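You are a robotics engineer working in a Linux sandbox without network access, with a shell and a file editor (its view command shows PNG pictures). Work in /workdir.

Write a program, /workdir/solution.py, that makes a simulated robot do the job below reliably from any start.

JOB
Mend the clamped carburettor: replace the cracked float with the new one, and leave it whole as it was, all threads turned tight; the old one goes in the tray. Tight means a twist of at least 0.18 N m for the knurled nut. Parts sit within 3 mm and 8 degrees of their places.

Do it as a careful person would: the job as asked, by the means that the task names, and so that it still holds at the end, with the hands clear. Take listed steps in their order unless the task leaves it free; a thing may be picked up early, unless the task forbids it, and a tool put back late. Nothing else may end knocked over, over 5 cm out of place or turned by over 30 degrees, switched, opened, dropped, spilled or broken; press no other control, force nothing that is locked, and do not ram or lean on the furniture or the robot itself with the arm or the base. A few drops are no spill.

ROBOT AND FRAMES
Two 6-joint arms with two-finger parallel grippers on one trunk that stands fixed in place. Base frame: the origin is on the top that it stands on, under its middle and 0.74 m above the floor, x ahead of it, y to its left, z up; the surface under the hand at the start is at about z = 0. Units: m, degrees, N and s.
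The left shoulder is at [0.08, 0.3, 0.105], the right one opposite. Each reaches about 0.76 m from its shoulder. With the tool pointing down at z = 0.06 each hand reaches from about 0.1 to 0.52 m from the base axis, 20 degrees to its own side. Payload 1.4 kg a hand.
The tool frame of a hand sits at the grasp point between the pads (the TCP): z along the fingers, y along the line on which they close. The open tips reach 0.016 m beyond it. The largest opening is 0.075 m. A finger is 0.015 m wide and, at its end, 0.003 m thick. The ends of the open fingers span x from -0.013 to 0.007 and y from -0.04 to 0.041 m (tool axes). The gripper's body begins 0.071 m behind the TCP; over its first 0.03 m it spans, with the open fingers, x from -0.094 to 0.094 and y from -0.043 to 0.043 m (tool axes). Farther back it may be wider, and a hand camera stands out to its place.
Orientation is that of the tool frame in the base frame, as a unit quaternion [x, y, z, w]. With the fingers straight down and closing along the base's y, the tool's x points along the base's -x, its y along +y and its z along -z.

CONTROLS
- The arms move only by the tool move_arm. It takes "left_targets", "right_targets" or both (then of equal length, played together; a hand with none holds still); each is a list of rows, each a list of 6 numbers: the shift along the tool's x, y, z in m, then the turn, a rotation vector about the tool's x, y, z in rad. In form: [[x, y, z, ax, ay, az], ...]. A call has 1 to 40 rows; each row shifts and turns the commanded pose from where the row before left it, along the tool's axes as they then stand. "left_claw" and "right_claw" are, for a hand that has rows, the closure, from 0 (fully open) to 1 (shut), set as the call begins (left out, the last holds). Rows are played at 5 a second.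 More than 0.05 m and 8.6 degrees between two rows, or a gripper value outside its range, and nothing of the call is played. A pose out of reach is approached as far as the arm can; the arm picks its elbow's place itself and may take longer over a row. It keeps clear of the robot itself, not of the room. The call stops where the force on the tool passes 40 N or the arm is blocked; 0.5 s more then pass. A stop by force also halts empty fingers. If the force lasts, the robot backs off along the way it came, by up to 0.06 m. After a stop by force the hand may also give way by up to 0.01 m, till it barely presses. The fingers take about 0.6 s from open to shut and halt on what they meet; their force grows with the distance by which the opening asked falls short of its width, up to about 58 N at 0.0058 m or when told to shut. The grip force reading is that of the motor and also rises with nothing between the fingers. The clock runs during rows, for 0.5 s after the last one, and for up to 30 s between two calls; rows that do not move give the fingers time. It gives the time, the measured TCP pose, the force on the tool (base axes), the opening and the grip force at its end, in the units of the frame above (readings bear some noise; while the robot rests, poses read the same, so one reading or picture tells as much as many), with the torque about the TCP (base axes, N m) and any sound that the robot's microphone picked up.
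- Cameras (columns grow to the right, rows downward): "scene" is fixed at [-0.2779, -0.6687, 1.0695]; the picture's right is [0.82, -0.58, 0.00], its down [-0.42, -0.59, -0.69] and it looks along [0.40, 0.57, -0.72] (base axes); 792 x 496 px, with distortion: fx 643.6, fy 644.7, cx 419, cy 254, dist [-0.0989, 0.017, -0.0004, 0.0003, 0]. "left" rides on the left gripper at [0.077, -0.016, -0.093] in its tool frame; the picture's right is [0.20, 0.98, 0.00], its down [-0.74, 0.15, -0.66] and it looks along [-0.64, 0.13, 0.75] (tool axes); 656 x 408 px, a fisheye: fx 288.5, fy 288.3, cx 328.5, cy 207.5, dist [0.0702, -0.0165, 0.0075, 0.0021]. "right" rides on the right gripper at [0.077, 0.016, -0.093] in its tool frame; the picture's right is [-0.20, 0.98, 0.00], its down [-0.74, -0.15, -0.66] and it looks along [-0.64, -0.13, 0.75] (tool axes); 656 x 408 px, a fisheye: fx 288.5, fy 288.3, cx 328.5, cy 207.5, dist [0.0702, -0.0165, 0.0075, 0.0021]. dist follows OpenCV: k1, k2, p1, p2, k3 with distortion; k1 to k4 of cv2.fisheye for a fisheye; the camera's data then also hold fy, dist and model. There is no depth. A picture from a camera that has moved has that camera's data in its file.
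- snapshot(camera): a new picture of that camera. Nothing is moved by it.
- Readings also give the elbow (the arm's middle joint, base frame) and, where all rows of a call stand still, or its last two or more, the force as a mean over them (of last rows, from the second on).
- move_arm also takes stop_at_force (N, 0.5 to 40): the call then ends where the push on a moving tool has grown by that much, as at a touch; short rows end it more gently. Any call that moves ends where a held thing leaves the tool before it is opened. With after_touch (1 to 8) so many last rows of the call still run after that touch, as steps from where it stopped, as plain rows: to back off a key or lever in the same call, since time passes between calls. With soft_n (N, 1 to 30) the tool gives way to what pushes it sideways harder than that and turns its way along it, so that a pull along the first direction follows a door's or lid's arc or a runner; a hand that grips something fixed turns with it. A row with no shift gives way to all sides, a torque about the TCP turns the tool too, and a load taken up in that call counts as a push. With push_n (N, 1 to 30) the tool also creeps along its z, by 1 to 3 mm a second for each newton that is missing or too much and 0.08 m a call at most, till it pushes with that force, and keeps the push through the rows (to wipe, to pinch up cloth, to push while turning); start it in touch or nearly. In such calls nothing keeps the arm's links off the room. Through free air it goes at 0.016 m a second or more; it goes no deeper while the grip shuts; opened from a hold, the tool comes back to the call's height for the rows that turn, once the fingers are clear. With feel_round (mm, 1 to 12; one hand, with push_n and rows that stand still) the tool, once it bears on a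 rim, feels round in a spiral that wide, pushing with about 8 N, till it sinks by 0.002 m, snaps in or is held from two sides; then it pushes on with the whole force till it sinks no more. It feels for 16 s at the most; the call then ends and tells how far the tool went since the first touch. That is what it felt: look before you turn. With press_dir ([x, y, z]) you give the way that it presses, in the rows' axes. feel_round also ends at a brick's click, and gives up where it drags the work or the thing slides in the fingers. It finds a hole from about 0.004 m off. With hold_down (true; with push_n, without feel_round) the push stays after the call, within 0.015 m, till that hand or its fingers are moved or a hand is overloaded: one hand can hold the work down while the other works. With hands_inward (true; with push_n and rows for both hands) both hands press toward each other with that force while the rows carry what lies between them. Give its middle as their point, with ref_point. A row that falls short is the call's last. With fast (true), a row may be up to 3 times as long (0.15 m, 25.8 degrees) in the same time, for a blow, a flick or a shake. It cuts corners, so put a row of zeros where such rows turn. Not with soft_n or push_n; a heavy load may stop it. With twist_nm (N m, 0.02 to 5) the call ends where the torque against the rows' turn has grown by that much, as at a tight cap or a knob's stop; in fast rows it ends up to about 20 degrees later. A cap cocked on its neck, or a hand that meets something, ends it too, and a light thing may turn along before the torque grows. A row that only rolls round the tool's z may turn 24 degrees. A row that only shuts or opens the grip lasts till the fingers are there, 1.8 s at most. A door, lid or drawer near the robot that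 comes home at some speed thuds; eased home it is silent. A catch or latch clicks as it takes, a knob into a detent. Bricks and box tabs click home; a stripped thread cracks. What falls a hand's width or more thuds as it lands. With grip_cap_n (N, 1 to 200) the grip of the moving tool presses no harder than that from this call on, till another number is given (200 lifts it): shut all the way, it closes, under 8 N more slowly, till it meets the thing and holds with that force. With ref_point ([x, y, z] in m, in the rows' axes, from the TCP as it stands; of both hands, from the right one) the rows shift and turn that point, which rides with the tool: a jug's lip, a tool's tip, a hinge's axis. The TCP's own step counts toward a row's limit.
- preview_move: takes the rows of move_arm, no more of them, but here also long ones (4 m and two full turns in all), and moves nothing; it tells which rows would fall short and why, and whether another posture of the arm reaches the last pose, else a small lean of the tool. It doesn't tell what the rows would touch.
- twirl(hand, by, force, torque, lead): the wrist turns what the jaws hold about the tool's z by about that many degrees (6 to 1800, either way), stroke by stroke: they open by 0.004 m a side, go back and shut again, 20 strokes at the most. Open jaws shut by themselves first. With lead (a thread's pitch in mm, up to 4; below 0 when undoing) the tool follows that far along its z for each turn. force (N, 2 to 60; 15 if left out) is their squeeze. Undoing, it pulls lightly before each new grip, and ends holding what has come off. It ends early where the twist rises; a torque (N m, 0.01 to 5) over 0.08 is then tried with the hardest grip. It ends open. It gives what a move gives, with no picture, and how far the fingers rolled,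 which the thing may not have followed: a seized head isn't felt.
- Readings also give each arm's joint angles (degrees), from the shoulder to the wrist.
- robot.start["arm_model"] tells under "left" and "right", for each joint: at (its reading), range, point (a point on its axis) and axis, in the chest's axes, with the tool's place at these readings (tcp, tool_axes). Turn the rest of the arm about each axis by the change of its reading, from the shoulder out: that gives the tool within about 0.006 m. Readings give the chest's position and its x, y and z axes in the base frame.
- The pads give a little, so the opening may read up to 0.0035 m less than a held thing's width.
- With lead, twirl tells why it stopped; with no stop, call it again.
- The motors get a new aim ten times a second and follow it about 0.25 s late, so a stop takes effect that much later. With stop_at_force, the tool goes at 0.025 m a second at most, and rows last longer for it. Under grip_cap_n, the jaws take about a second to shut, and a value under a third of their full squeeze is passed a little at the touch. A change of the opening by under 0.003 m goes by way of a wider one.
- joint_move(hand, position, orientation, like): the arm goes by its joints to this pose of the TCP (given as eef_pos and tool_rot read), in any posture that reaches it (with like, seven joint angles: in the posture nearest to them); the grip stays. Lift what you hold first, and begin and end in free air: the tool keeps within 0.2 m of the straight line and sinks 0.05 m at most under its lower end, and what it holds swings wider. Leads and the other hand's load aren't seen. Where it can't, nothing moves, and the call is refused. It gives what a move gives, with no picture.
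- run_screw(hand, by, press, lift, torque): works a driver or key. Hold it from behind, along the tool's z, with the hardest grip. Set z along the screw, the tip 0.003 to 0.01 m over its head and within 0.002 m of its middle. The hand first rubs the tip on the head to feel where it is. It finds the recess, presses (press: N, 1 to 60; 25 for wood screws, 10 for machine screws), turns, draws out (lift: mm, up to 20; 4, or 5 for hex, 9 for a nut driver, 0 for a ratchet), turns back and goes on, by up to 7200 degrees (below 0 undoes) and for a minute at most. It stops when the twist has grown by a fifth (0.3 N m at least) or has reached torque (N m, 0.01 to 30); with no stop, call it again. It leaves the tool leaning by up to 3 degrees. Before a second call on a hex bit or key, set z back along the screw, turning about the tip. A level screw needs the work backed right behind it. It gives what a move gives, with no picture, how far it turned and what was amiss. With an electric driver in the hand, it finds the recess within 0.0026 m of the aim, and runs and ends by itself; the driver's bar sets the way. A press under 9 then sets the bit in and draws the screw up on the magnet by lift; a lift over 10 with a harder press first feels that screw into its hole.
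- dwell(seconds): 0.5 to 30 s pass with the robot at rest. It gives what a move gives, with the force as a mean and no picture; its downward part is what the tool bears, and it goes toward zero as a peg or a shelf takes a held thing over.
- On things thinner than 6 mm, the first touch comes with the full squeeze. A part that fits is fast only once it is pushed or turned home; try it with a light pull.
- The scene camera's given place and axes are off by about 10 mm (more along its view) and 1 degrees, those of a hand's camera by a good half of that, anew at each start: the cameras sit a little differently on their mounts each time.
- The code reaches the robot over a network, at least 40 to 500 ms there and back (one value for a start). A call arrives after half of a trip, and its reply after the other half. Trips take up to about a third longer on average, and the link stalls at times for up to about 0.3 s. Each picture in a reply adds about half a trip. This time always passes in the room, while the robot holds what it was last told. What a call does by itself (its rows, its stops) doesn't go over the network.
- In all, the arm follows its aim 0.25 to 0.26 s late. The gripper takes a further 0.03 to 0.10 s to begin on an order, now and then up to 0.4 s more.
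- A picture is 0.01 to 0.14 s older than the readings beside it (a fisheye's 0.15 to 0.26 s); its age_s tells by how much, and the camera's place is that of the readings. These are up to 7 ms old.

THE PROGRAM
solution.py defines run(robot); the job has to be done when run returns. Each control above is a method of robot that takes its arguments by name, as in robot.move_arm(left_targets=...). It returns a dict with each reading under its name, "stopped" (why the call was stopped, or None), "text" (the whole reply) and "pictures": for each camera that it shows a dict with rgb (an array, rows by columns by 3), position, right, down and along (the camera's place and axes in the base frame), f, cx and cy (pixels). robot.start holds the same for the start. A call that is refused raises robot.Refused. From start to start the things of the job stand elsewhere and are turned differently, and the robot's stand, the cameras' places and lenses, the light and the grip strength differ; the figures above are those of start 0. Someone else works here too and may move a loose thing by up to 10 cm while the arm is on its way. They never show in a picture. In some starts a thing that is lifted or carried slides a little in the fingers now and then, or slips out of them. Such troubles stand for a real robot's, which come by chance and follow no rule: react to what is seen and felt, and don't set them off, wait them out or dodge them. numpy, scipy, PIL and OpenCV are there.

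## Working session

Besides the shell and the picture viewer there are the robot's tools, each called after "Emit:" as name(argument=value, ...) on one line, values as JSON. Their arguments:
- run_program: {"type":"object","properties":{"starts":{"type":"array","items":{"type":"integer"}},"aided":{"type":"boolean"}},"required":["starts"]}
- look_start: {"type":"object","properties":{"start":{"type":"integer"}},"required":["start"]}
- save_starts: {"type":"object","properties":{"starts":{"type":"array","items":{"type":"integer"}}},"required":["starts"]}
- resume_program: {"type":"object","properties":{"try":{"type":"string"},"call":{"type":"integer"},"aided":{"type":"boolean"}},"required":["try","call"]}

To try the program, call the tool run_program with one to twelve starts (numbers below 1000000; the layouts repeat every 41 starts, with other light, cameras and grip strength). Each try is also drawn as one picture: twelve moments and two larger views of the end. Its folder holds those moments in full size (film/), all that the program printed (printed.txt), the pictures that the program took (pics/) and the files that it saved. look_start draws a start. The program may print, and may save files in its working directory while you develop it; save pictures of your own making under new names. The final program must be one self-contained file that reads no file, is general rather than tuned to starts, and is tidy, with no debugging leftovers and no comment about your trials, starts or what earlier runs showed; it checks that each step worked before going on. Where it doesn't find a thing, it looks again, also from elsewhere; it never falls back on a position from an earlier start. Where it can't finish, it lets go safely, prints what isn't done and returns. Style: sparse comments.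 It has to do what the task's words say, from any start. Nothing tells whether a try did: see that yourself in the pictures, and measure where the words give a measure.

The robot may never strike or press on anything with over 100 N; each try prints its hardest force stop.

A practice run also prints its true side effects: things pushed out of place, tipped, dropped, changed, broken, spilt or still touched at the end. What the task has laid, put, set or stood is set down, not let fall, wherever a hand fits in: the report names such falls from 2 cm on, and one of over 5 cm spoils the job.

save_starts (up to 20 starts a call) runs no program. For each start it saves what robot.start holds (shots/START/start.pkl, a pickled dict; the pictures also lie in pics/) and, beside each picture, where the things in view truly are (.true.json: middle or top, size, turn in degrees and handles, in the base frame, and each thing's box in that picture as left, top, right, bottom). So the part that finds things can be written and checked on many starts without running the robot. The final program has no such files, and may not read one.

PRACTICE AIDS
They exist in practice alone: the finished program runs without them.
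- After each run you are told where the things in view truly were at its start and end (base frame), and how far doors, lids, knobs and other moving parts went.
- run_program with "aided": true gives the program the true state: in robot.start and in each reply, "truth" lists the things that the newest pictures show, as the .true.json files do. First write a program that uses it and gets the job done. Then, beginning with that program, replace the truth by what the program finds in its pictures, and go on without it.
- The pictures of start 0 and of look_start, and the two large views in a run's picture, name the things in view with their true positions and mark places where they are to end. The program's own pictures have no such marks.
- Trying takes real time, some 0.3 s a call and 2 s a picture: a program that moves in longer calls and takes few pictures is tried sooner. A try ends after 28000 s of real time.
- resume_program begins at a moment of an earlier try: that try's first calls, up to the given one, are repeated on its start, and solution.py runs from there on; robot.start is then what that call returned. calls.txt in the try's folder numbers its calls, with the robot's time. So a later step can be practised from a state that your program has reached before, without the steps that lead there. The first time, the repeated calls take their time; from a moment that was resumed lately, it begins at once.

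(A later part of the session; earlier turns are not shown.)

```bash
cd /workdir; cat src/e_arm.py src/f_bench.py
```

```text
# ---------------------------------------------------------------- arms

JOINTS = [0, 1, 3, 4, 5, 6]
FRICTION = np.radians([0.65, 1.05, 1.15, 1.5, 1.3, 1.5])


class Chain:
    """Kinematics of one arm, from the robot's own model."""

    def __init__(self, start, side):
        model = start['arm_model'][side]
        chest = pose(np.array(start['chest axes']).T, start['chest position'])
        self.zero = np.radians(model['at'])[JOINTS]
        self.low, self.high = np.radians(np.add(model['range'], [2.5, -2.5]))[JOINTS].T
        self.points = apply(chest, model['point'])[JOINTS]
        self.axes = unit(np.array(model['axis'])[JOINTS] @ chest[:3, :3].T)
        self.tool = chest @ pose(Rotation.from_matrix(np.array(model['tool_axes']).T).as_matrix(), model['tcp'])
        self.base = self.points[0, :2]

    def links(self, q):
        T = [np.eye(4)]
        for axis, point, angle in zip(self.axes, self.points, q - self.zero):
            R = rot(axis * angle)
            T.append(T[-1] @ pose(R, point - R @ point))
        return np.array(T)

    def forward(self, q):
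        return self.links(q)[-1] @ self.tool

    def solve(self, T, q, offsets=0.0, limited=True):
        """Joint readings for a tool pose; at a joint's limit the tool leans rather than miss the point."""
        weight = np.array([1, 1, 1, 0.01, 0.01, 0.01])
        low, high = (self.low, self.high) if limited else (-np.inf, np.inf)
        for _ in range(25):
            L = self.links(q + offsets)
            F = L[-1] @ self.tool
            axes = np.einsum('kij,kj->ki', L[:6, :3, :3], self.axes)
            points = np.einsum('kij,kj->ki', L[:6, :3, :3], self.points) + L[:6, :3, 3]
            J = np.c_[np.cross(axes, F[:3, 3] - points), axes] * weight
            error = np.r_[T[:3, 3] - F[:3, 3], rotvec(T[:3, :3] @ F[:3, :3].T)] * weight
            step = np.linalg.solve(J @ J.T + 1e-9 * np.eye(6), J @ error)
            J[((q >= high) & (step > 0)) | ((q <= low) & (step < 0))] = 0
            step = np.linalg.solve(J @ J.T + 1e-9 * np.eye(6), J @ error)
            size = np.abs(step).max()
            q = np.clip(q + step * min(1, 0.4 / (size + 1e-12)), low, high)
            if size < 2e-4:
                break
        return q

    def bearing(self, xy):
        return np.arctan2(xy[1] - self.base[1], xy[0] - self.base[0])

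    def posture(self, T, offsets=0.0):
        """Like solve, but from scratch."""
        q, bearing = self.zero.copy(), self.bearing(T[:3, 3])
        swing = bearing - self.bearing(self.tool[:3, 3])
        q[0] += swing * self.axes[0, 2]
        q[5] += wrap(heading(T) - heading(self.tool) - swing) * self.axes[5, 2]
        return self.solve(T, np.clip(q, self.low, self.high), offsets)


class Arm:
    """One arm with its camera. Poses are true ones: the joint readings plus their offsets."""

    def __init__(self, robot, side):
        self.robot, self.side = robot, side
        self.chain = Chain(robot.start, side)
        self.offsets = np.zeros(6)
        self.friction = np.array([FRICTION, FRICTION])
        self.load = self.grip = self.dropped = self.sighting = None
        self.snags, self.bars = [], []
        self.astray = self.closed = self.short = False
        self.note(robot.start)
        self.command = self.reported
        self.camera = self.find_camera(View(robot.start['pictures'][side]))

    def note(self, reply):
        side = self.side
        self.reported = pose(Rotation.from_quat(reply[side + '_tool_rot']).as_matrix(), reply[side + '_eef_pos'])
        self.q = self.chain.solve(self.reported, np.radians(reply[side + '_joint angles'])[JOINTS], limited=False)
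        self.width = reply[side + '_width']
        self.force, self.torque = np.array(reply[side + '_ft_force']), np.array(reply[side + '_wrist_torque'])

    @property
    def tool(self):
        return self.chain.forward(self.q + self.offsets)

    @property
    def carried(self):
        return self.tool @ self.grip

    @property
    def pitch(self):
        """How far the load leans away from the camera when the fingers point straight down."""
        return wrap(np.arctan2(-self.grip[0, 2], -self.grip[2, 2]) - 30 * DEG) + 30 * DEG

    def hold(self, part, where):
        """Note a load that lay at a true pose as the fingers closed; they centre it and set it square to the pads."""
        seen = inv(self.tool) @ where
        axis = unit(seen[:3, 2] * [1, 0, 1])
        R = rot([0, np.arctan2(axis[0], axis[2]), 0])
        self.load, self.grip = part, pose(R, part.centre(seen) * [1, 0, 1] - axis * part.height / 2)
        part.place, part.duds, part.leniency = None, [], 0.0

    def find_camera(self, view):
        """The camera's place on the hand, from where it sees the open fingers."""
        nominal = inv(view.T) @ self.reported
        model = gripper_model(OPEN, 1 if self.side == 'left' else -1)
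        P, normal = (np.vstack(a) for a in list(zip(*model(view, nominal)))[:2])
        shifts = (np.indices((15, 15, 15)).reshape(3, -1, 1).T.swapaxes(0, 1) - 7) * 2 * MM
        uv = view.pixels(nominal, P + shifts)
        score = np.clip(view.contrast('dark', uv - 3 * normal, uv + 3 * normal), -10, 15).mean(1)
        guess = nominal @ pose(None, shifts[score.argmax(), 0])
        fit = Fit(view, model, guess, [6 * MM] * 3 + [0.7 * DEG] * 3, reaches=(8, 8, 6, 4, 3, 2, 2))
        dbg('camera', self.side, fit.support, difference(nominal, fit.T) * 1000)
        return inv(fit.T)

    def offsets_for(self, carb):
        """Joint offsets with which the last sighting of the carburettor fits this pose of it."""
        q, tool = self.sighting
        return self.chain.solve(carb @ tool, q, limited=False) - q

    def register(self, T):
        """Note that the camera sees the carburettor at this pose."""
        self.sighting = self.q, inv(self.camera @ T)

    def look(self):
        view = View(self.robot.snapshot(camera=self.side)['pictures'][self.side])
        view.T = self.tool @ self.camera
        cover_fingers(view, inv(self.camera), self.width)
        dbg_view(self, view)
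        return view

    def lean(self, T):
        """How far the tool would fall short of a pose, as an angle."""
        F = self.chain.forward(self.chain.posture(T, self.offsets) + self.offsets)
        return angle(F[:3, 2], T[:3, 2]) + np.linalg.norm(F[:3, 3] - T[:3, 3]) / 0.1

    def barred(self, xy):
        """How often the hand has found no way to a part at this place."""
        return sum(dist(xy, place) < 0.025 for place in self.bars)

    def reaches(self, poses):
        """Whether the robot itself finds nothing of its own in the way through some true poses."""
        q, path = self.q, [self.command]
        for T in poses[::-1 - len(poses) // 40][::-1]:
            q = self.chain.solve(T, q, self.offsets)
            path.append(self.chain.forward(q))
        rows = [difference(A, B).tolist() for A, B in zip(path, path[1:])]
        return not rows or not any('short' in key for key in self.robot.preview_move(**{self.side + '_targets': rows}))

    def play(self, path, opening=None, **options):
        """Command reported poses as they are. False if the robot ended the move early."""
        rows, whole, stopped = [], True, ''
        for T in path:
            only_rolls = np.abs(difference(self.command, T)[:5]).max() < 1e-9
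            for step in line(self.command, T, 0.045, (20.1 if only_rolls else 8.4) * DEG):
                rows.append(difference(self.command, step).round(8).tolist())
                self.command = step
        if opening is not None:
            options[self.side + '_claw'] = float(np.clip(1 - opening / OPEN, 0, 1))
            self.closed = opening == 0
        while rows and whole:
            reply = self.robot.move_arm(**{self.side + '_targets': rows[:40]}, **options)
            self.note(reply)
            rows, stopped = rows[40:], reply['stopped'] or ''
            self.short = any('reach' in key for key in reply)
            whole = not stopped and not self.short
        if not whole:
            self.command, self.astray = self.reported, True
        if self.load and (self.width < 2 * self.load.radius - 6 * MM or 'left the tool' in stopped):
            self.dropped, self.load = self.load, None
            self.dropped.lose(self.tool[:3, 3])
            raise Setback(f'the {self.dropped.name} slipped from the fingers')
        return whole

    def roll(self, turn, **options):
        """Turn about the tool's own axis; clockwise from above counts positive."""
        return self.play([rolled(self.command, turn * share) for share in (0.5, 1, 1, 1)], **options)

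    def follow(self, poses, free=True, **options):
        """Pass through true poses, with each joint's command led by its friction."""
        Q = [self.q]
        for T in poses or [self.tool]:
            Q.append(self.chain.solve(T, Q[-1], self.offsets))
        steps = np.diff(Q, axis=0)
        led = Q[1:] + np.where(steps > 0, *self.friction) * np.tanh(steps / (0.08 * DEG))
        whole = self.play([self.chain.forward(q) for q in (*led, led[-1], Q[-1])], **options)
        dbg_follow(self, Q, led, free and whole)
        if self.short or free and not whole:
            self.snags += poses[-1:]
        if free and not whole:
            raise Blocked('the arm was held up')
        if free and np.abs(self.q - Q[-1]).max() > 2.8 * DEG:
            self.astray = True
        elif free:
            for j in np.flatnonzero((np.abs(steps[-1]) > 0.1 * DEG) & (np.abs(steps[-3:].sum(0)) > 0.6 * DEG)):
                way = int(steps[-1, j] < 0)
                lag = np.clip((led[-1, j] - self.q[j]) * np.sign(steps[-1, j]), 0.3 * DEG, 2.2 * DEG)
                self.friction[way, j] += 0.25 * (lag - self.friction[way, j])
        return whole

    def glide(self, T, step=6 * MM, **options):
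        return self.follow(line(self.tool, T, step), **options)

    def relax(self, **options):
        """Stop pressing on whatever the tool touches."""
        self.play([self.reported], **options)

    def resume(self):
        """Tie the commanded pose to a known one again where it is in doubt; only in free air."""
        if self.astray:
            T = self.reported
            self.note(self.robot.joint_move(hand=self.side, position=T[:3, 3].tolist(),
                                            orientation=Rotation.from_matrix(T[:3, :3]).as_quat().tolist()))
            self.command, self.astray = T, False

    def shut(self, part, squeeze):
        """Close the fingers, and tell whether they met something of the part's width."""
        self.play([self.command], opening=0, grip_cap_n=squeeze)
        dbg('shut', part.name, self.width)
        return -4 * MM < self.width - 2 * part.radius < 2.5 * MM

    def release(self, opening=None):
        self.load = None
        self.play([self.command], opening=opening or max(self.width, 0.025) + 16 * MM)


# ---------------------------------------------------------------- the bench

HIGH = 0.15
# An outline seen from close by lies a little inside the true one, so the part seems farther off than it is.
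NEAR_SCALE = 0.993
CELL = 4 * MM
CELLS = grid((0.2, 0), (0.24, 0.6), CELL)
TURNS = np.radians([0, 30, -30, 60, -60, 90, -90])
# The mast between the arms leans backward: middle, radius and top of some drums that hold it.
MAST = [((0, 0), 0.054, 0.065), ((-0.005, 0), 0.04, 0.14), ((-0.035, 0), 0.05, 0.25), ((-0.07, 0), 0.05, 0.36)]
# Points on a finger, and on the gripper's body and camera, in the tool frame.
FINGER, WRIST = (np.vstack([np.linspace(a, b, 7) for a, b in lines]) * MM for lines in (
    (((-7, 3, 16), (-75, 18, -65)), ((7, 3, 16), (8, 25, -70))),
    (((-94, 0, -71), (-80, 60, -71)), ((8, 0, -80), (94, 0, -75)), ((94, 30, -75), (94, 30, -115)),
     ((-94, 0, -71), (-120, 0, -190)))))


def hand(opening=OPEN):
    return np.vstack([points for side in (-1, 1) for points in (finger(FINGER, side, opening), finger(WRIST, side, 0))])


class Bench:
    """Where things are known or thought to be, and how to move among them."""

    def __init__(self, robot):
        self.robot = robot
        self.arms = [Arm(robot, side) for side in ('left', 'right')]
        self.parts = self.nut, self.cup, self.old, self.new = make_parts()
        self.mounted = [self.old, self.cup, self.nut]
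        self.carb = self.leaflet = self.tray = None
        self.leaflet_score, self.tray_score, self.scene_error = 0.25, 0.4, np.zeros(2)
        self.taken, self.rough = [], np.zeros(len(CELLS), bool)

    def gaps(self, P, ignore=()):
        """Least distance of some points from each of the things that stand about."""
        drums = list(MAST)
        for arm in self.arms:
            drums += [(arm.chain.base + (0, side), 0.06, 0.01) for side in (-0.06, 0.06)]
            drums.append((arm.chain.base, 0.068, 0.13) if arm in ignore else (arm.chain.base, 0.1, 0.5))
        drums += [(p.place, p.radius, p.height) for p in self.parts if p.place is not None and p not in ignore]
        if self.tray is not None and 'tray' not in ignore:
            drums.append((self.tray[:2, 3], 0.07, 0.024))
        if self.carb is not None and 'carburettor' not in ignore:
            drums += [(self.carb[:2, 3], radius, top) for radius, top in ((0.075, 0.012), (0.05, 0.07), (0.028, 0.115))]
        gaps = [np.maximum(np.linalg.norm(P[:, :2] - xy, axis=1) - radius, P[:, 2] - top).min()
                for xy, radius, top in drums]
        return np.array(gaps + [self.off_leaflet(P).min() - 0.012])

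    def off_leaflet(self, P):
        """How far each of some points lies outside the leaflet."""
        if self.leaflet is None:
            return np.ones(len(P))
        x, y, z = apply(inv(self.leaflet), P).T
        return np.max([np.abs(x) - 0.21, (z - 0.008) / 2 - y * 0.866, -y, y - 0.19, z - 0.265], 0)

    def headroom(self, arm, T):
        return self.gaps(apply(T, hand()), [arm, 'carburettor']).min()

    def in_tray(self, xy):
        return self.tray is not None and (np.abs(apply(inv(self.tray), [*xy, 0])[:2]) < [0.042, 0.032]).all()

    def on_carb(self, xy):
        return dist(xy, self.carb[:3, 3]) < 0.03

    def strain(self, arm, poses, part=None):
        """How much speaks against some tool poses at one place; under 4 is good."""
        xy, yaw = poses[0][:2, 3], heading(poses[0])
        ignore = [arm, part] + ['tray'] * int(self.in_tray(xy)) + ['carburettor'] * self.on_carb(xy)
        gaps = np.min([self.gaps(apply(T, hand(part.opening if part else OPEN)), ignore) for T in poses], 0)
        snags = sum(dist(xy, T[:3, 3]) < 0.03 and swivel(T, poses[0]) < 17 * DEG for T in arm.snags)
        turn = abs(wrap(yaw - arm.chain.bearing(xy)))
        crowding = np.maximum(0.02 - gaps, 0).sum() / 0.006 + np.maximum(-gaps, 0).sum() / 0.002
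        return turn / 2 + arm.lean(poses[-1]) / DEG + crowding + 4 * snags

    def stance(self, arm, xy, part=None):
        """Strain and heading of the best way for this arm to work at a place from straight above."""
< truncated lines 307-398 >
...     reach = np.clip(dist(xy, arm.chain.base) - back, 0.15, 0.32)
        for r in np.arange(reach, 0.149, -0.02):
            T = down(arm.chain.base + r * np.array([np.cos(bearing), np.sin(bearing)]), HIGH, bearing)
            if self.headroom(arm, T) > 0.02:
                break
        return T

    def nearest(self, xy):
        return min(self.arms, key=lambda arm: dist(xy, arm.chain.base))

    def lookouts(self, hints):
        """Bring a hand to one place after another to look from: over the hints first, then all over the bench."""
        posts = [(self.nearest(xy), xy, 0.03) for xy in hints]
        posts += [(arm, arm.chain.base + radius * pointing(-np.sign(arm.chain.base[1]) * bearing * DEG)[:2], 0)
                  for radius, bearings in ((0.16, (-20, 25, 70)), (0.27, (-20, 25, 70)), (0.2, (-65, 100)))
                  for arm in self.arms for bearing in bearings]
        for arm, xy, back in posts:
            try:
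                self.travel(arm, self.vantage(arm, xy, back))
            except Blocked:
                continue
            yield arm

    def fit_carb(self, view, guess, search=12):
        model, spread = carburettor_model(self.mounted), [0.01] * 3 + [3 * DEG] * 3
        first = Fit(view, model, inv(view.T) @ guess, spread, search)
        if first.count < 80 or first.shares[-1] < 0.4:
            return None
        # The plate alone leaves the tilt uncertain, and the top may then settle on wrong edges.
        fits = [Fit(view, model, nudge(first.T, np.radians([0, 0, 0, a, b, 0])), spread, reaches=(4, 3, 2, 2))
                for a, b in ((0, 0), (2, 0), (-2, 0), (0, 2), (0, -2))]
        fit = max([first] + fits, key=lambda fit: fit.count and fit.support + np.mean(fit.shares))
        dbg('carb fit', len(self.mounted), round(fit.support, 2), np.array(fit.shares), fit.count)
        return fit if fit.support > 0.45 and fit.shares[-1] > 0.65 else None

    def seek_carb(self, view, centre, half):
        for score, T in sweep(view, PLATE_PATTERN, grid(centre, half, 0.006), np.arange(0, 180, 7.5) * DEG, 2):
            dbg('plate', score, T[:2, 3], heading(T) / DEG)
            fits = [self.fit_carb(view, rolled(T, turn), 20) for turn in (0, np.pi / 2) if score > 0.35]
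            if any(fits):
                return best(filter(None, fits))

    def place_carb(self, near):
        """Put the carburettor where the arms' sightings of it ask for the least joint offsets."""
        arms = [arm for arm in self.arms if arm.sighting]
        x = least_squares(lambda x: np.concatenate([arm.offsets_for(upright(x[:2], 0, x[2])) for arm in arms]),
                          [*near[:2, 3], heading(near)], diff_step=1e-3, max_nfev=8).x
        self.carb = upright(x[:2], 0, x[2])
        for arm in arms:
            arm.offsets = arm.offsets_for(self.carb)
        dbg('carb', x[:2] * 1000, x[2] / DEG, *[arm.offsets / DEG for arm in arms])

    def find_carb(self, plates):
        for arm in self.lookouts(likeliest(plates, 0.45)):
            fit = self.seek_carb(self.cover_leaflet(arm.look()), arm.tool[:2, 3], 0.16)
            if fit and dist(arm.tool[:3, 3], (fit.view.T @ fit.T)[:3, 3]) > 0.065:
                self.travel(arm, self.vantage(arm, (fit.view.T @ fit.T)[:2, 3]))
                fit = self.seek_carb(self.cover_leaflet(arm.look()), arm.tool[:2, 3], 0.16)
            if fit:
                break
        else:
            raise GiveUp('the carburettor is nowhere to be seen')
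        for other in self.arms:
            other.sighting = None
        arm.register(fit.T)
        self.place_carb(fit.view.T @ fit.T)

    def survey(self):
        """Find the carburettor, correct the scene camera by it, and find the other things."""
        pictures = [self.robot.start['pictures']['scene']]
        plates = self.overview(pictures[0])[1]
        self.withdraw(self.arms)
        pictures.append(self.robot.snapshot(camera='scene')['pictures']['scene'])
        plates += self.overview(pictures[1])[1]
        self.find_carb(plates)
        for xy in likeliest(plates, 0.6)[:1]:
            if dist(xy, self.carb[:3, 3]) < 0.06:
                self.scene_error += self.carb[:2, 3] - xy
        self.leaflet_score, self.tray_score = 0.25, 0.4
        self.seek(self.new, [self.overview(picture)[0] for picture in pictures])

    def sight(self, arm):
        """Look at the carburettor, and correct the arm's offsets by it."""
        view, known = arm.look(), arm.sighting is not None
        if arm.load:
            self.check_grip(arm, view)
        fit = known and self.fit_carb(view, self.carb) or self.seek_carb(view, self.carb[:2, 3], 0.12)
        if not fit:
            self.find_carb(self.fresh_overview()[1])
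            raise Setback('the carburettor was not where it had been')
        T = min((rolled(fit.T, turn) for turn in (0, np.pi)),
                key=lambda T: abs(wrap(heading(view.T @ T) - heading(self.carb))))
        seen = view.T @ T
        dbg('sight', arm.side, 'off by', (apply(seen, UP * STUD_TOP) - apply(self.carb, UP * STUD_TOP)) * 1000)
        shift = dist(apply(seen, UP * STUD_TOP), self.carb[:2, 3]) + 0.1 * abs(wrap(heading(seen) - heading(self.carb)))
        moved = shift > (0.025 if known else 0.075)
        for other in self.arms if moved else ():
            other.sighting = None
        arm.register(T)
        if moved or not known:
            self.place_carb(seen)
        arm.offsets = arm.offsets_for(self.carb)
        view.T = arm.tool @ arm.camera
        dbg('offsets', arm.offsets / DEG)
        dbg_held(self, arm)
        if moved:
            raise Setback('the carburettor has been moved')
        return view

    def gauge(self, view, part):
        """Measure how far a part stands over its seat; False if it is not seen on the carburettor."""
        seat = inv(view.T) @ shifted(self.carb, UP * part.seat)
        spread = [part.play, part.play, 2 * MM, 0.1 * DEG, 0.1 * DEG, 1e-4]
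        fit = best(Fit(view, part.silhouette, seat @ pose(None, UP * lift * MM), spread, reaches=(3, 2, 2))
                   for lift in (0, 2, 4, 6, 8))
        dbg('gauge', part.name, fit.support, fit.count, (inv(seat) @ fit.T)[:3, 3] * 1000, part.merit(fit))
        if fit.support > 0.5:
            part.lift = (inv(seat) @ fit.T)[2, 3]
        return fit.support > 0.5

    def check_grip(self, arm, view):
        """Measure how the load sits in the fingers, where it may have slid, and mask it in the view."""
        part, spread = arm.load, [4 * MM, 0.5 * MM, 4 * MM, 0.3 * DEG, DEG, 1e-4]
        fits = [Fit(view, part.model, inv(arm.camera) @ shifted(arm.grip, UP * slide * MM), spread, 9)
                for slide in (0, 6, 12, 18)]
        fit = fits[0] if fits[0].support > best(fits).support - 0.1 else best(fits)
        dbg('grip', part.name, np.array([f.support for f in fits]), (arm.camera @ fit.T)[:3, 3] * 1000, difference(arm.grip, arm.camera @ fit.T) * 1000)
        if fit.support > 0.35:
            arm.grip = arm.camera @ farther(fit.T, NEAR_SCALE)
        view.cover(view.hidden, inv(arm.camera) @ arm.grip, part.solid, 3)

    def spot(self, view, part, around, half, expected=None):
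        """True pose of a loose part near a place, or None; a fit that bears out an earlier finding counts for more."""
        others = [p for p in self.parts if p is not part and p.place is not None and not p.fallen
                  and abs(p.finish[0] - part.finish[0]) < 10]
        if part.fallen:
            stride = min(half / 2, 0.028)
            places = grid(around, half - stride / 2, stride)
            places = places[self.off_leaflet(np.pad(places, ((0, 0), (0, 1)))) > -stride]
            candidates = part.strays(view, places, stride)
        else:
            candidates = part.candidates(view, grid(around, half, 0.002))
        if expected is not None and all(dist(centre, around) > 0.012 for _, centre in candidates):
            candidates.append((0.5, part.centre(expected)))
        found = [(part.bar - part.leniency, None)]
        for score, centre in candidates:
            if any(dist(centre, p.place) < p.radius + part.radius / 2 for p in others):
                continue
            prior = 0.2 * (score - 0.6) - 0.08 * sum(dist(centre, xy) < 0.02 for xy in part.duds)
            fits = [(prior, fit) for fit in part.fits(view, centre)]
            if part.fallen and self.gaps(centre[None] * [1, 1, 0], [part, *self.arms]).min() < part.radius + 0.01:
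                fits += [(prior - 0.1, fit) for fit in part.loose_fits(view, [centre])]
            for bonus, fit in fits:
                T = view.T @ fit.T
                P = apply(T, part.solid)
                dbg('spot', part.name, round(score, 2), bonus, np.array(fit.shares), fit.count, part.centre(T) * 1000, T[:3, 2], part.merit(fit))
                if expected is not None and dist(part.centre(T), around) < 0.025:
                    alike = T[:3, 2] @ expected[:3, 2]
                    bonus += 0.12 * ((abs(alike) if part.blind or part.reversible else alike) > 0.9)
                if abs(P[:, 2].min()) < 0.03 and self.off_leaflet(P).min() > -0.025:
                    found.append((part.merit(fit) + bonus - 6 * max(abs(P[:, 2].min()) - 0.01, 0), T))
        T = max(found, key=lambda f: f[0])[1]
        dbg('spotted', part.name, max(f[0] for f in found), T is not None and part.centre(T) * 1000)
        return part.posed(part.centre(T), part.top(view, T)) if T is not None and part.fallen else T

    def perched(self, view, part):
        """True pose of a part that has fallen on top of the carburettor, or None."""
        xy, found = self.carb[:2, 3], [(0.53, None)]
        starts = [T for _, T in sweep(view, part.pattern, grid(xy, 0.024, 0.002), count=1, floor=part.seat + 3 * MM)]
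        for fit in part.loose_fits(view, [part.centre(T) for T in starts + [upright(xy, part.seat + 3 * MM)]]):
            T = view.T @ fit.T
            dbg('perched', part.name, np.array(fit.shares), fit.count, (part.centre(T) - [*xy, 0]) * 1000, T[:3, 2], part.merit(fit))
            if self.on_carb(part.centre(T)) and -0.012 < apply(T, part.solid)[:, 2].min() - part.seat < 0.028:
                found.append((part.merit(fit), T))
        T = max(found, key=lambda f: f[0])[1]
        return T if T is None else part.posed(part.centre(T), part.top(view, T))

    def scan(self, arm, part, around, half, expected=None):
        view, found = arm.look(), None
        if part.fallen and dist(arm.tool[:3, 3], self.carb[:3, 3]) < 0.06 and arm.tool[2, 3] > 0.11:
            found = self.perched(view, part)
        if found is None:
            if half > 0.05:
                (self.cover_carb if part.fallen else self.cover_fixtures)(view)
            found = self.spot(view, part, around, half, expected)
        return found

    def seek(self, part, scenes=()):
        """Find a part that is not where it was, or whose place is not yet known."""
        hints, part.place = [] if part.place is None else [part.place], None
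        likely = [found for scene in scenes or self.fresh_overview()[:1]
                  for found in sweep(self.cover_fixtures(scene), part.pattern, grid(*BENCH, 0.003), count=2)]
        dbg('hints', [(round(s, 2), T[:2, 3]) for s, T in likely])
        for part.leniency in (0, 0.07):
            for arm in self.lookouts(likeliest(likely, 0.55) + hints):
                found = self.scan(arm, part, arm.tool[:2, 3], 0.18)
                if found is not None:
                    part.place = part.centre(found)[:2]
                    return
            part.duds, part.fallen = part.duds[:-2], True
        raise GiveUp(f'the {part.name} is nowhere to be seen')

    def find_tray(self, arm):
        """Look for the tray from where the hand is; the view if it shows."""
        view = self.cover_fixtures(arm.look())
        if arm.load:
            self.check_grip(arm, view)
        (score, T), = sweep(view, TRAY_PATTERN, grid(arm.tool[:2, 3], 0.15, 0.006), np.arange(0, 180, 9) * DEG, 1)
        spread = [0.02, 0.02, 0.01, DEG, DEG, 10 * DEG]
        guesses = [T @ upright((0, 0), z, turn) for z in (0, -0.008, 0.008) for turn in (0, np.pi / 2)]
        guesses += [] if self.tray is None else [self.tray]
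        fit = best(Fit(view, tray_model, inv(view.T) @ guess, spread, 18, (8, 6, 4, 3, 2)) for guess in guesses)
        found = view.T @ fit.T
        dbg('tray', score, fit.support, fit.count, found[:3, 3] * 1000)
        if score > 0.35 and fit.support > 0.45:
            self.tray, self.tray_score = upright(found[:2, 3], found[2, 3], heading(found)), 1
            return view

    def seek_tray(self):
        self.tray, self.tray_score = None, 0.4
        self.fresh_overview()
        for arm in self.lookouts([] if self.tray is None else [self.tray[:2, 3]]):
            if self.find_tray(arm):
                return
        raise GiveUp('the tray is nowhere to be seen')

    def note_clutter(self, view):
        """Note where the bench below the camera shows sharp edges."""
        cells = np.flatnonzero(np.linalg.norm(CELLS - view.T[:2, 3], axis=1) < 0.22)
        uv = view.pixels(inv(view.T), np.pad(CELLS[cells], ((0, 0), (0, 1))))
        self.rough[cells[view.shows(uv)]] = view.roughness(uv)[view.shows(uv)] > 30

    def clutter(self, spots, radius):
        """How cluttered the bench looks round some places, from 0 to 1."""
        count = (np.linalg.norm(spots[:, None] - CELLS[self.rough], axis=2) < radius).sum(1)
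        return np.clip(count * CELL ** 2 / (np.pi * radius ** 2) / 0.05 - 0.2, 0, 1)

    def free_spot(self, part, arms, tilts=()):
        """A clear place on the bench, near the carburettor, where these arms can work, or the first can tilt its hand."""
        spots = grid((0.2, 0), (0.1, 0.44), 0.02)
        reach = np.array([np.linalg.norm(spots - arm.chain.base, axis=1) for arm in arms])
        room = np.array([self.gaps(np.array([[*xy, 0.0]]), [part, *arms]).min() for xy in spots]) - part.radius
        cost = np.linalg.norm(spots - self.carb[:2, 3], axis=1) / 0.1 + np.maximum(0.06 - room, 0) / 0.01
        cost += (np.maximum(reach - 0.34, 0) + np.maximum(0.17 - reach, 0)).sum(0) / (0.005 if tilts else 0.03)
        cost += np.maximum(spots[:, 0] - 0.26, 0) / 0.04 + 12 * self.clutter(spots, part.radius + 0.018)
        for xy in self.taken:
            cost += 10 * (np.linalg.norm(spots - xy, axis=1) < 0.05)
        for side in (-0.1, -0.04, 0.04, 0.1) if tilts else ():
            cost += 3 * self.clutter(spots + unit(spots - arms[0].chain.base)[:, ::-1] * [side, -side], 0.055)

        def strain(arm, xy):
            if not tilts:
                return self.stance(arm, xy, part)[0]
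            return sum(self.strain(arm, [down(xy, 0.02, arm.chain.bearing(xy) + np.pi / 2, tilt)], part) for tilt in tilts)

        ranked = cost.argsort()[:60 if tilts else 8]
        return spots[min(ranked, key=lambda i: cost[i] + sum(strain(arm, spots[i]) for arm in arms))]
```

```bash
cd /workdir; sed -n 76,175p src/f_bench.py
```

```text
    def stance(self, arm, xy, part=None):
        """Strain and heading of the best way for this arm to work at a place from straight above."""
        heights = (0.085, 0.138) if self.on_carb(xy) else (0.02, 0.055)
        return min((self.strain(arm, [down(xy, z, yaw) for z in heights], part), yaw)
                   for yaw in arm.chain.bearing(xy) + TURNS)

    def withdraw(self, arms):
        for arm in arms:
            if np.linalg.norm((arm.tool - self.home(arm))[:3, 3]) > 0.03:
                self.swing(arm, self.home(arm))

    def travel(self, arm, goal):
        self.withdraw(other for other in self.arms if other is not arm)
        self.swing(arm, goal)

    def swing(self, arm, goal):
        if arm.astray:
            arm.glide(shifted(arm.tool, UP * max(0, min(0.03, HIGH - arm.tool[2, 3]))), free=False)
            arm.resume()
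        for start in (arm.tool, backed(arm.tool, 0.05), shifted(arm.tool, (self.home(arm) - arm.tool)[:3, 3] / 4)):
            for route in self.routes(arm, start, goal):
                route = join([arm.tool, start], 0.01) + route
                if arm.reaches(route):
                    return arm.follow(route)
        arm.snags.append(goal)
        raise Blocked('the robot is in its own way')

    def routes(self, arm, start, goal):
        """Ways to rise, swing round the arm's base over everything but the leaflet, and come down; the best first."""
        chain, z = arm.chain, max(HIGH, goal[2, 3])
        if arm.load:
            z = max(z, STUD_TOP + 0.016 + apply(arm.grip, arm.load.solid)[:, 2].max())
        ends = np.array([(dist(T[:3, 3], chain.base), chain.bearing(T[:3, 3]),
                          wrap(heading(T) - chain.bearing(T[:3, 3]))) for T in (start, goal)])
        if dist(start[:3, 3], goal[:3, 3]) < 0.025 and abs(ends[1, 2] - ends[0, 2]) < 10 * DEG:
            z = max(start[2, 3], goal[2, 3])
        options = []
        for tuck in [0.6] + [r for r in (0.32, 0.28, 0.24, 0.2, 0.16) if r < ends[:, 0].max()]:
            knots = [ends[0], *np.minimum(ends, [tuck, np.inf, np.inf]), ends[1]]
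            polar = [ends[0]]
            for a, b in zip(knots, knots[1:]):
                rows = np.abs(b - a) / [0.03, 5.5 * DEG, 7 * DEG]
                polar += list(np.linspace(a, b, int(np.ceil(max(rows[0], rows[1] + rows[2]))) + 1)[1:])
            path = [down(chain.base + r * np.array([np.cos(b), np.sin(b)]), z, b + turn) for r, b, turn in polar]
            room = np.array([self.headroom(arm, T) for T in path])
            options.append((min(room.min() - min(room[0], room[-1], 0.025), -0.002) + tuck / 100, path))
        options.sort(key=lambda option: -option[0])
        return [join([start, path[0]], 0.02) + path[1:] + join([path[-1], goal], 0.02)
                for room, path in options if room > options[0][0] - 0.015]

    def home(self, arm):
        out = np.sign(arm.chain.base[1]) * 40 * DEG
        return down(arm.chain.base + 0.16 * np.array([np.cos(out), np.sin(out)]), HIGH, out)

    def overview(self, picture):
        """Note the leaflet, the tray and the carburettor's likely places in a picture of the scene camera."""
        view = View(picture)
        view.T[:2, 3] += self.scene_error
        (score, T), = sweep(view, LEAFLET_PATTERN, grid((0.33, 0.15), (0.13, 0.3), 0.01),
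                            np.arange(-126, -53, 4) * DEG, 1)
        dbg('leaflet', score, T[:2, 3], heading(T) / DEG)
        if score > self.leaflet_score:
            self.leaflet, self.leaflet_score = T, min(score, 0.6)
        self.cover_leaflet(view)
        plates = sweep(view, PLATE_PATTERN, grid(*BENCH, 0.008), np.arange(0, 180, 15) * DEG)
        (score, T), = sweep(view, TRAY_PATTERN, grid(*BENCH, 0.012), np.arange(0, 180, 20) * DEG, 1)
        dbg('tray', score, T[:2, 3], 'plates', [(round(s, 2), T[:2, 3]) for s, T in plates])
        if score > self.tray_score:
            self.tray, self.tray_score = T, score
        return view, plates

    def fresh_overview(self):
        self.withdraw(self.arms)
        return self.overview(self.robot.snapshot(camera='scene')['pictures']['scene'])

    def cover_leaflet(self, view):
        if self.leaflet is not None:
            view.cover(view.hidden, inv(view.T) @ self.leaflet @ pose(None, [0, 0.015, 0]), LEAFLET, 0)
        return view

    def cover_carb(self, view):
        solids = [lathe((28, 0), (28, 66)), BODY, lathe((9, 66), (9, 108))]
        for solid in solids + [part.solid + UP * part.seat for part in self.mounted]:
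            view.cover(view.hidden, inv(view.T) @ self.carb, solid, 0)
        return view

    def cover_fixtures(self, view):
        view.cover(view.hidden, inv(view.T) @ self.carb, box(116, 96, 0, 8), 0)
        return self.cover_leaflet(self.cover_carb(view))

    def vantage(self, arm, xy, back=0.03):
        """A pose from which the hand's camera has a good view round a place."""
        bearing = arm.chain.bearing(xy)
        reach = np.clip(dist(xy, arm.chain.base) - back, 0.15, 0.32)
        for r in np.arange(reach, 0.149, -0.02):
            T = down(arm.chain.base + r * np.array([np.cos(bearing), np.sin(bearing)]), HIGH, bearing)
            if self.headroom(arm, T) > 0.02:
                break
        return T
```

```bash
cd /workdir; cat src/g_job.py
```

```text
# ---------------------------------------------------------------- handling

SQUEEZE = 40
TILT = 38 * DEG
SQUARE = 12 * DEG


def quarters(pitch):
    """By how many quarter turns a load of this pitch is off upright once a tilting hand has laid it down."""
    return np.sign(pitch) * np.ceil(max(abs(pitch) - TILT - 24 * DEG, 0) / (np.pi / 2))


def grasp_pose(part, where, yaw, tilt):
    """Tool pose with the pads well over the middle of a part, and the fingertips clear of its floor."""
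    T = down((0, 0), 0, yaw, tilt)
    T = backed(shifted(T, part.centre(where)), 5 * MM)
    floor = apply(where, part.solid)[:, 2].min()
    lowest = max(floor + 3 * MM, GASKET + 7 * MM if floor > GASKET / 2 else -1)
    return shifted(T, UP * max(0, lowest - apply(T, TIP_CORNERS)[:, 2].min()))


def clear_of(part, where, goal, gap):
    """A grasp pose drawn back till the fingertips are a gap away from the part."""
    return backed(goal, TIP + gap - apply(inv(goal) @ where, part.solid)[:, 2].min())


class Handler(Bench):
    """Taking parts up and setting them down."""

    def holding(self, arm, xy, z, yaw):
        """Tool pose that holds the load upright, with its underside at a place."""
        return upright(xy, z, yaw) @ inv(arm.grip)

    def resting(self, arm, xy, floor, yaw):
        """Tool pose that lays the load on a floor, as near to upright as the hand can tilt it."""
        T = down((0, 0), 0, yaw, np.clip(arm.pitch - quarters(arm.pitch) * np.pi / 2, -TILT, TILT))
        lowest = apply(T, np.vstack([apply(arm.grip, arm.load.solid), TIP_CORNERS]))[:, 2].min()
        return shifted(T, [*(xy - arm.load.centre(T @ arm.grip)[:2]), floor - lowest])

    def carb_stance(self, arm):
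        return self.stance(arm, self.carb[:2, 3])

    def carb_arms(self):
        """The arms that can work on the carburettor, the nearer one first; only that one can turn all the way round."""
        near = self.nearest(self.carb[:2, 3])
        return [near] + [arm for arm in self.arms if arm is not near and self.carb_stance(arm)[0] < 1.5]

    def table_arms(self, xy, part=None, slack=0):
        """The arms that can work at a place on the bench, the better one first."""
        strains = {arm: self.stance(arm, xy, part)[0] + 100 * arm.barred(xy) for arm in self.arms}
        ranked = sorted(self.arms, key=lambda arm: strains[arm] + 10 * dist(xy, arm.chain.base))
        return [arm for arm in ranked if strains[arm] <= max(1.5, strains[ranked[0]]) + slack]

    def inspect(self, arm, part, yaw):
        """Look from above at the part on top of the carburettor; if it is not there, it has fallen."""
        xy = self.carb[:2, 3]
        for turn in (0, -np.sign(wrap(yaw - arm.chain.bearing(xy)) or 1) * 40 * DEG):
            self.travel(arm, down(xy, HIGH, yaw + turn))
            if self.gauge(self.sight(arm), part):
                return self.travel(arm, down(xy, HIGH, yaw)) if turn else None
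        self.mounted.pop().lose(xy)
        raise Setback(f'the {part.name} is not seen on the carburettor')

    def close_on(self, arm, part, where, goal):
        dbg('grasp', part.name, 'miss', (arm.tool - goal)[:3, 3] * 1000, arm.force)
        if arm.tool[2, 3] - goal[2, 3] > 10 * MM or not arm.shut(part, SQUEEZE):
            arm.snags.append(goal)
            arm.release()
            arm.glide(clear_of(part, where, goal, 0.019), 0.012, free=False)
            raise Setback(f'the fingers missed the {part.name}')
        arm.hold(part, where)

    def grasp(self, arm, part, where, goal):
        """Come down over a part that lies at a true pose, and close on it."""
        above, near = clear_of(part, where, goal, 4 * MM), backed(goal, 8 * MM)
        arm.follow(line(arm.tool, above, 0.012) + line(above, near, 6 * MM), opening=part.opening)
        dbg('near', part.name, 'miss', (arm.tool - near)[:3, 3] * 1000)
        arm.follow(line(near, shifted(goal, 0.5 * np.clip((near - arm.tool)[:3, 3], -5 * MM, 5 * MM)), 4 * MM))
        if arm.tool[2, 3] < goal[2, 3] - 3 * MM:
            arm.glide(goal, 2 * MM)
        self.close_on(arm, part, where, goal)

    def take_off(self, arm, part):
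        yaw = self.carb_stance(arm)[1]
        self.inspect(arm, part, yaw)
        xy = self.carb[:2, 3]
        where = upright(xy, part.seat + part.lift)
        self.grasp(arm, part, where, grasp_pose(part, where, yaw, 0))
        self.mounted.pop()
        arm.glide(self.holding(arm, xy, STUD_TOP + 0.014, yaw), 5 * MM)
        self.sight(arm)

    def plan_grasp(self, arm, part, where):
        """The best grasp across a part's round side."""
        axis, options = where[:3, 2], []
        yaws = arm.chain.bearing(part.place) + np.arange(-105, 106, 15) * DEG
        if abs(axis[2]) < 0.95:
            yaws = np.arctan2(axis[1], axis[0]) + np.array([0, np.pi])
        for yaw, tilt, aside in product(yaws, (0, -20 * DEG, 20 * DEG, -TILT, TILT), (0, -8 * MM, 8 * MM)):
            goal = grasp_pose(part, where, yaw, tilt) @ pose(None, [0, aside, 0])
            cost = 5 * (abs(leaning(axis, yaw) + tilt) > SQUARE) + 3 * abs(tilt) / TILT + abs(aside) / (4 * MM)
            cost += 0.5 * (swivel(goal, arm.tool) > 10 * DEG)
            strain = self.strain(arm, [goal, backed(goal, 0.04)], part)
            if strain < 24:
                options.append((cost + strain, goal))
        for _, goal in sorted(options, key=lambda option: option[0])[:30]:
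            above = clear_of(part, where, goal, 0.025)
            if arm.reaches(self.routes(arm, arm.tool, above)[0] + line(above, goal, 0.02)):
                return goal
        arm.bars.append(part.place)
        if min(other.barred(part.place) for other in self.arms) > 1:
            raise GiveUp(f'the {part.name} lies where no hand can get at it')
        raise Setback(f'the {arm.side} hand cannot get at the {part.name}')

    def pick(self, arm, part):
        if arm.sighting is None:
            self.travel(arm, self.vantage(arm, self.carb[:2, 3]))
            self.sight(arm)
        self.travel(arm, self.vantage(arm, part.place, 0))
        where = self.scan(arm, part, part.place, 0.13)
        if where is None:
            self.seek(part)
            raise Setback(f'the {part.name} was not where it had been')
        part.place = part.centre(where)[:2]
        if arm not in self.table_arms(part.place, part, 3):
            raise Setback(f'the {part.name} is out of the {arm.side} hand\'s reach')
        goal = self.plan_grasp(arm, part, where)
        for _ in range(3):
            dbg('plan', part.name, heading(goal) / DEG, leaning(-goal[:3, 2], heading(goal)) / -DEG, where[:3, 2])
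            self.travel(arm, clear_of(part, where, goal, 0.025))
            where = self.scan(arm, part, part.place, 0.03, where)
            if where is None:
                part.duds.append(part.place)
                raise Setback(f'the {part.name} has been moved')
            part.place, before = part.centre(where)[:2], goal
            goal = self.plan_grasp(arm, part, where)
            if swivel(before, goal) < 18 * DEG:
                self.grasp(arm, part, where, goal)
                part.fallen = where[2, 2] < 0.95 or abs(arm.pitch) > SQUARE
                if self.on_carb(goal[:3, 3]):
                    arm.glide(shifted(arm.tool, UP * max(HIGH - arm.tool[2, 3], 0.01)), 5 * MM)
                return
        raise Setback(f'it is not clear how the {part.name} lies')

    def lower(self, arm, goal):
        """Lower the load till it stands; False if something holds it up well above the goal."""
        poses = line(arm.tool, shifted(goal, UP * 0.012), 0.015)
        for depth in (-9 * MM, -16 * MM, -23 * MM):
            arm.follow(poses + line(poses[-1] if poses else arm.tool, shifted(goal, UP * depth), 3 * MM), free=False)
            height, poses = arm.tool[2, 3] - goal[2, 3], []
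            dbg('lower', depth, 'height', height * 1000, arm.force)
            if height - depth > (3 * MM if arm.force[2] > 3 else 7 * MM):
                break
        short = arm.short
        arm.relax()
        return height < 0.015 and not short

    def regrip(self, arm, yaw):
        """Let go of the load and take it from the other side; the open fingers keep it from rolling away."""
        part, lean, tilt = arm.load, quarters(arm.pitch) * np.pi / 2, -leaning(-arm.tool[:3, 2], yaw)
        where = part.posed(part.centre(arm.carried), pointing(yaw, lean))
        arm.release(part.opening)
        part.lose(part.centre(where))
        path = [grasp_pose(part, where, yaw, t) for t in np.linspace(tilt, -np.sign(lean) * TILT, 16)]
        arm.follow([shifted(T, UP * 4 * MM) for T in path], free=False)
        view = arm.look()
        fit = best(part.fit(view, part.centre(where) + UP * z * MM, where[:3, 2], 16) for z in (0, 6, -6))
        seen = part.centre(view.T @ fit.T)
        dbg('regrip', part.name, lean / DEG, fit.support, part.merit(fit), (seen - part.centre(where)) * 1000, (arm.tool - path[-1])[:3, 3] * 1000, arm.force)
        if fit.support > 0.5 and np.linalg.norm(seen - part.centre(where)) < 0.025:
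            where = part.posed(seen, where[:3, 2])
        goal = grasp_pose(part, where, yaw, -np.sign(lean) * TILT)
        arm.glide(goal, 2 * MM, free=False)
        self.close_on(arm, part, where, goal)
        arm.glide(shifted(arm.tool, UP * 0.025))
        self.check_grip(arm, arm.look())

    def park(self, arm, arms):
        """Set the load down within reach of these arms; where it is held askew, tip it upright by quarter turns."""
        part, tipped = arm.load, abs(arm.pitch) > SQUARE
        wishes = (part, [arm], (-TILT, TILT)) if tipped else (part, arms)
        xy = self.free_spot(*wishes)
        for _ in range(4):
            self.travel(arm, down(xy, HIGH, arm.chain.bearing(xy) if tipped else self.stance(arm, xy, part)[1]))
            view = self.cover_fixtures(arm.look())
            self.check_grip(arm, view)
            self.note_clutter(view)
            xy = self.free_spot(*wishes)
            dbg('park', part.name, xy, 'pitch', arm.pitch / DEG)
            if dist(xy, arm.tool[:3, 3]) < 0.035:
                break
        if tipped:
            yaw = arm.chain.bearing(xy) + np.pi / 2
            self.travel(arm, shifted(self.resting(arm, xy, 0, yaw), UP * 0.06))
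        else:
            yaw = self.stance(arm, xy, part)[1]
            if dist(xy, arm.tool[:3, 3]) > 0.035:
                self.travel(arm, down(xy, HIGH, yaw))
        for last in (False, False, True):
            if not self.lower(arm, self.resting(arm, xy, 0, yaw)):
                self.taken.append(xy)
                raise Setback(f'something lies where the {part.name} was to stand')
            if last or not quarters(arm.pitch):
                break
            self.regrip(arm, yaw)
            arm.glide(shifted(self.resting(arm, xy, 0, yaw), UP * 0.025))
        part.place = part.centre(arm.carried)[:2]
        arm.release()
        if tipped:
            arm.glide(backed(arm.tool, 0.045), 0.01, free=False)

    def obtain(self, part, arms):
        """Get a part square into the hand of one of these arms, by way of the bench if need be."""
        for _ in range(14):
            arm = next((arm for arm in self.arms if arm.load is part), None)
            if arm in arms and not part.fallen:
                return arm
            if arm:
                self.park(arm, [arm, arms[0]])
                continue
            if part.place is None and part not in self.mounted:
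                self.seek(part)
            able = self.carb_arms() if part in self.mounted else self.table_arms(part.place, part)
            arm = next((arm for arm in able if arm in arms), able[0])
            (self.take_off if part in self.mounted else self.pick)(arm, part)
        raise GiveUp(f'the {part.name} cannot be got hold of')

    def align(self, arm, z, yaw):
        """Bring the load over the stud from a little higher up; gives the point that was aimed at."""
        xy = self.carb[:2, 3]
        aim = xy.copy()
        for again in (True, True, False):
            high = self.holding(arm, aim, z + 8 * MM, yaw)
            arm.follow(line(arm.tool, high, 4 * MM) + line(high, self.holding(arm, aim, z, yaw), 2.7 * MM))
            miss = arm.carried[:2, 3] - xy
            dbg('align', miss * 1000, (arm.carried[2, 3] - z) * 1000)
            if np.linalg.norm(miss) < 1.1 * MM or not again:
                return aim
            aim -= 0.4 * miss

    def circle(self, arm, z, yaw):
        """Feel for the hole in a spiral, bearing lightly on the stud."""
        turns = np.linspace(0, 1, 25)[1:]
        ring = (1 + 3.5 * turns) * MM * np.exp(6j * np.pi * turns)
        points = self.carb[:2, 3] + np.r_[np.c_[ring.real, ring.imag], np.zeros((2, 2))]
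        arm.follow([self.holding(arm, xy, z, yaw) for xy in points], free=False)

    def put_on(self, part, entry):
        """Slide a part down over the stud; entry is its height where its hole meets the stud's top."""
        arm = self.obtain(part, self.carb_arms())
        xy, yaw = self.carb[:2, 3], self.carb_stance(arm)[1]
        self.travel(arm, self.holding(arm, xy, STUD_TOP + 0.014, yaw))
        self.sight(arm)
        if entry < STUD_TOP - 0.01:
            arm.glide(self.holding(arm, xy, entry + 0.02, yaw))
            self.sight(arm)
        aim = self.align(arm, entry + 5 * MM, yaw)
        arm.glide(self.holding(arm, aim, entry - 9 * MM, yaw), 2.5 * MM, free=False)
        dbg('entry', (arm.carried[:3, 3] - [*xy, 0]) * 1000, arm.force)
        if arm.carried[2, 3] > entry - 4.5 * MM:
            self.circle(arm, entry - 9 * MM, yaw)
            dbg('circled', (arm.carried[:3, 3] - [*xy, 0]) * 1000, arm.force)
        if arm.carried[2, 3] < entry - 4.5 * MM:
            arm.glide(self.holding(arm, xy, part.seat - 6 * MM, yaw), 4 * MM, free=False)
        dbg('seat', (arm.carried[:3, 3] - [*xy, 0]) * 1000, arm.force)
        if arm.carried[2, 3] > part.seat + 4 * MM:
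            raise Setback(f'the {part.name} does not go down over the stud')
        arm.relax()
        arm.release()
        part.lift = 0.0
        self.mounted.append(part)
```

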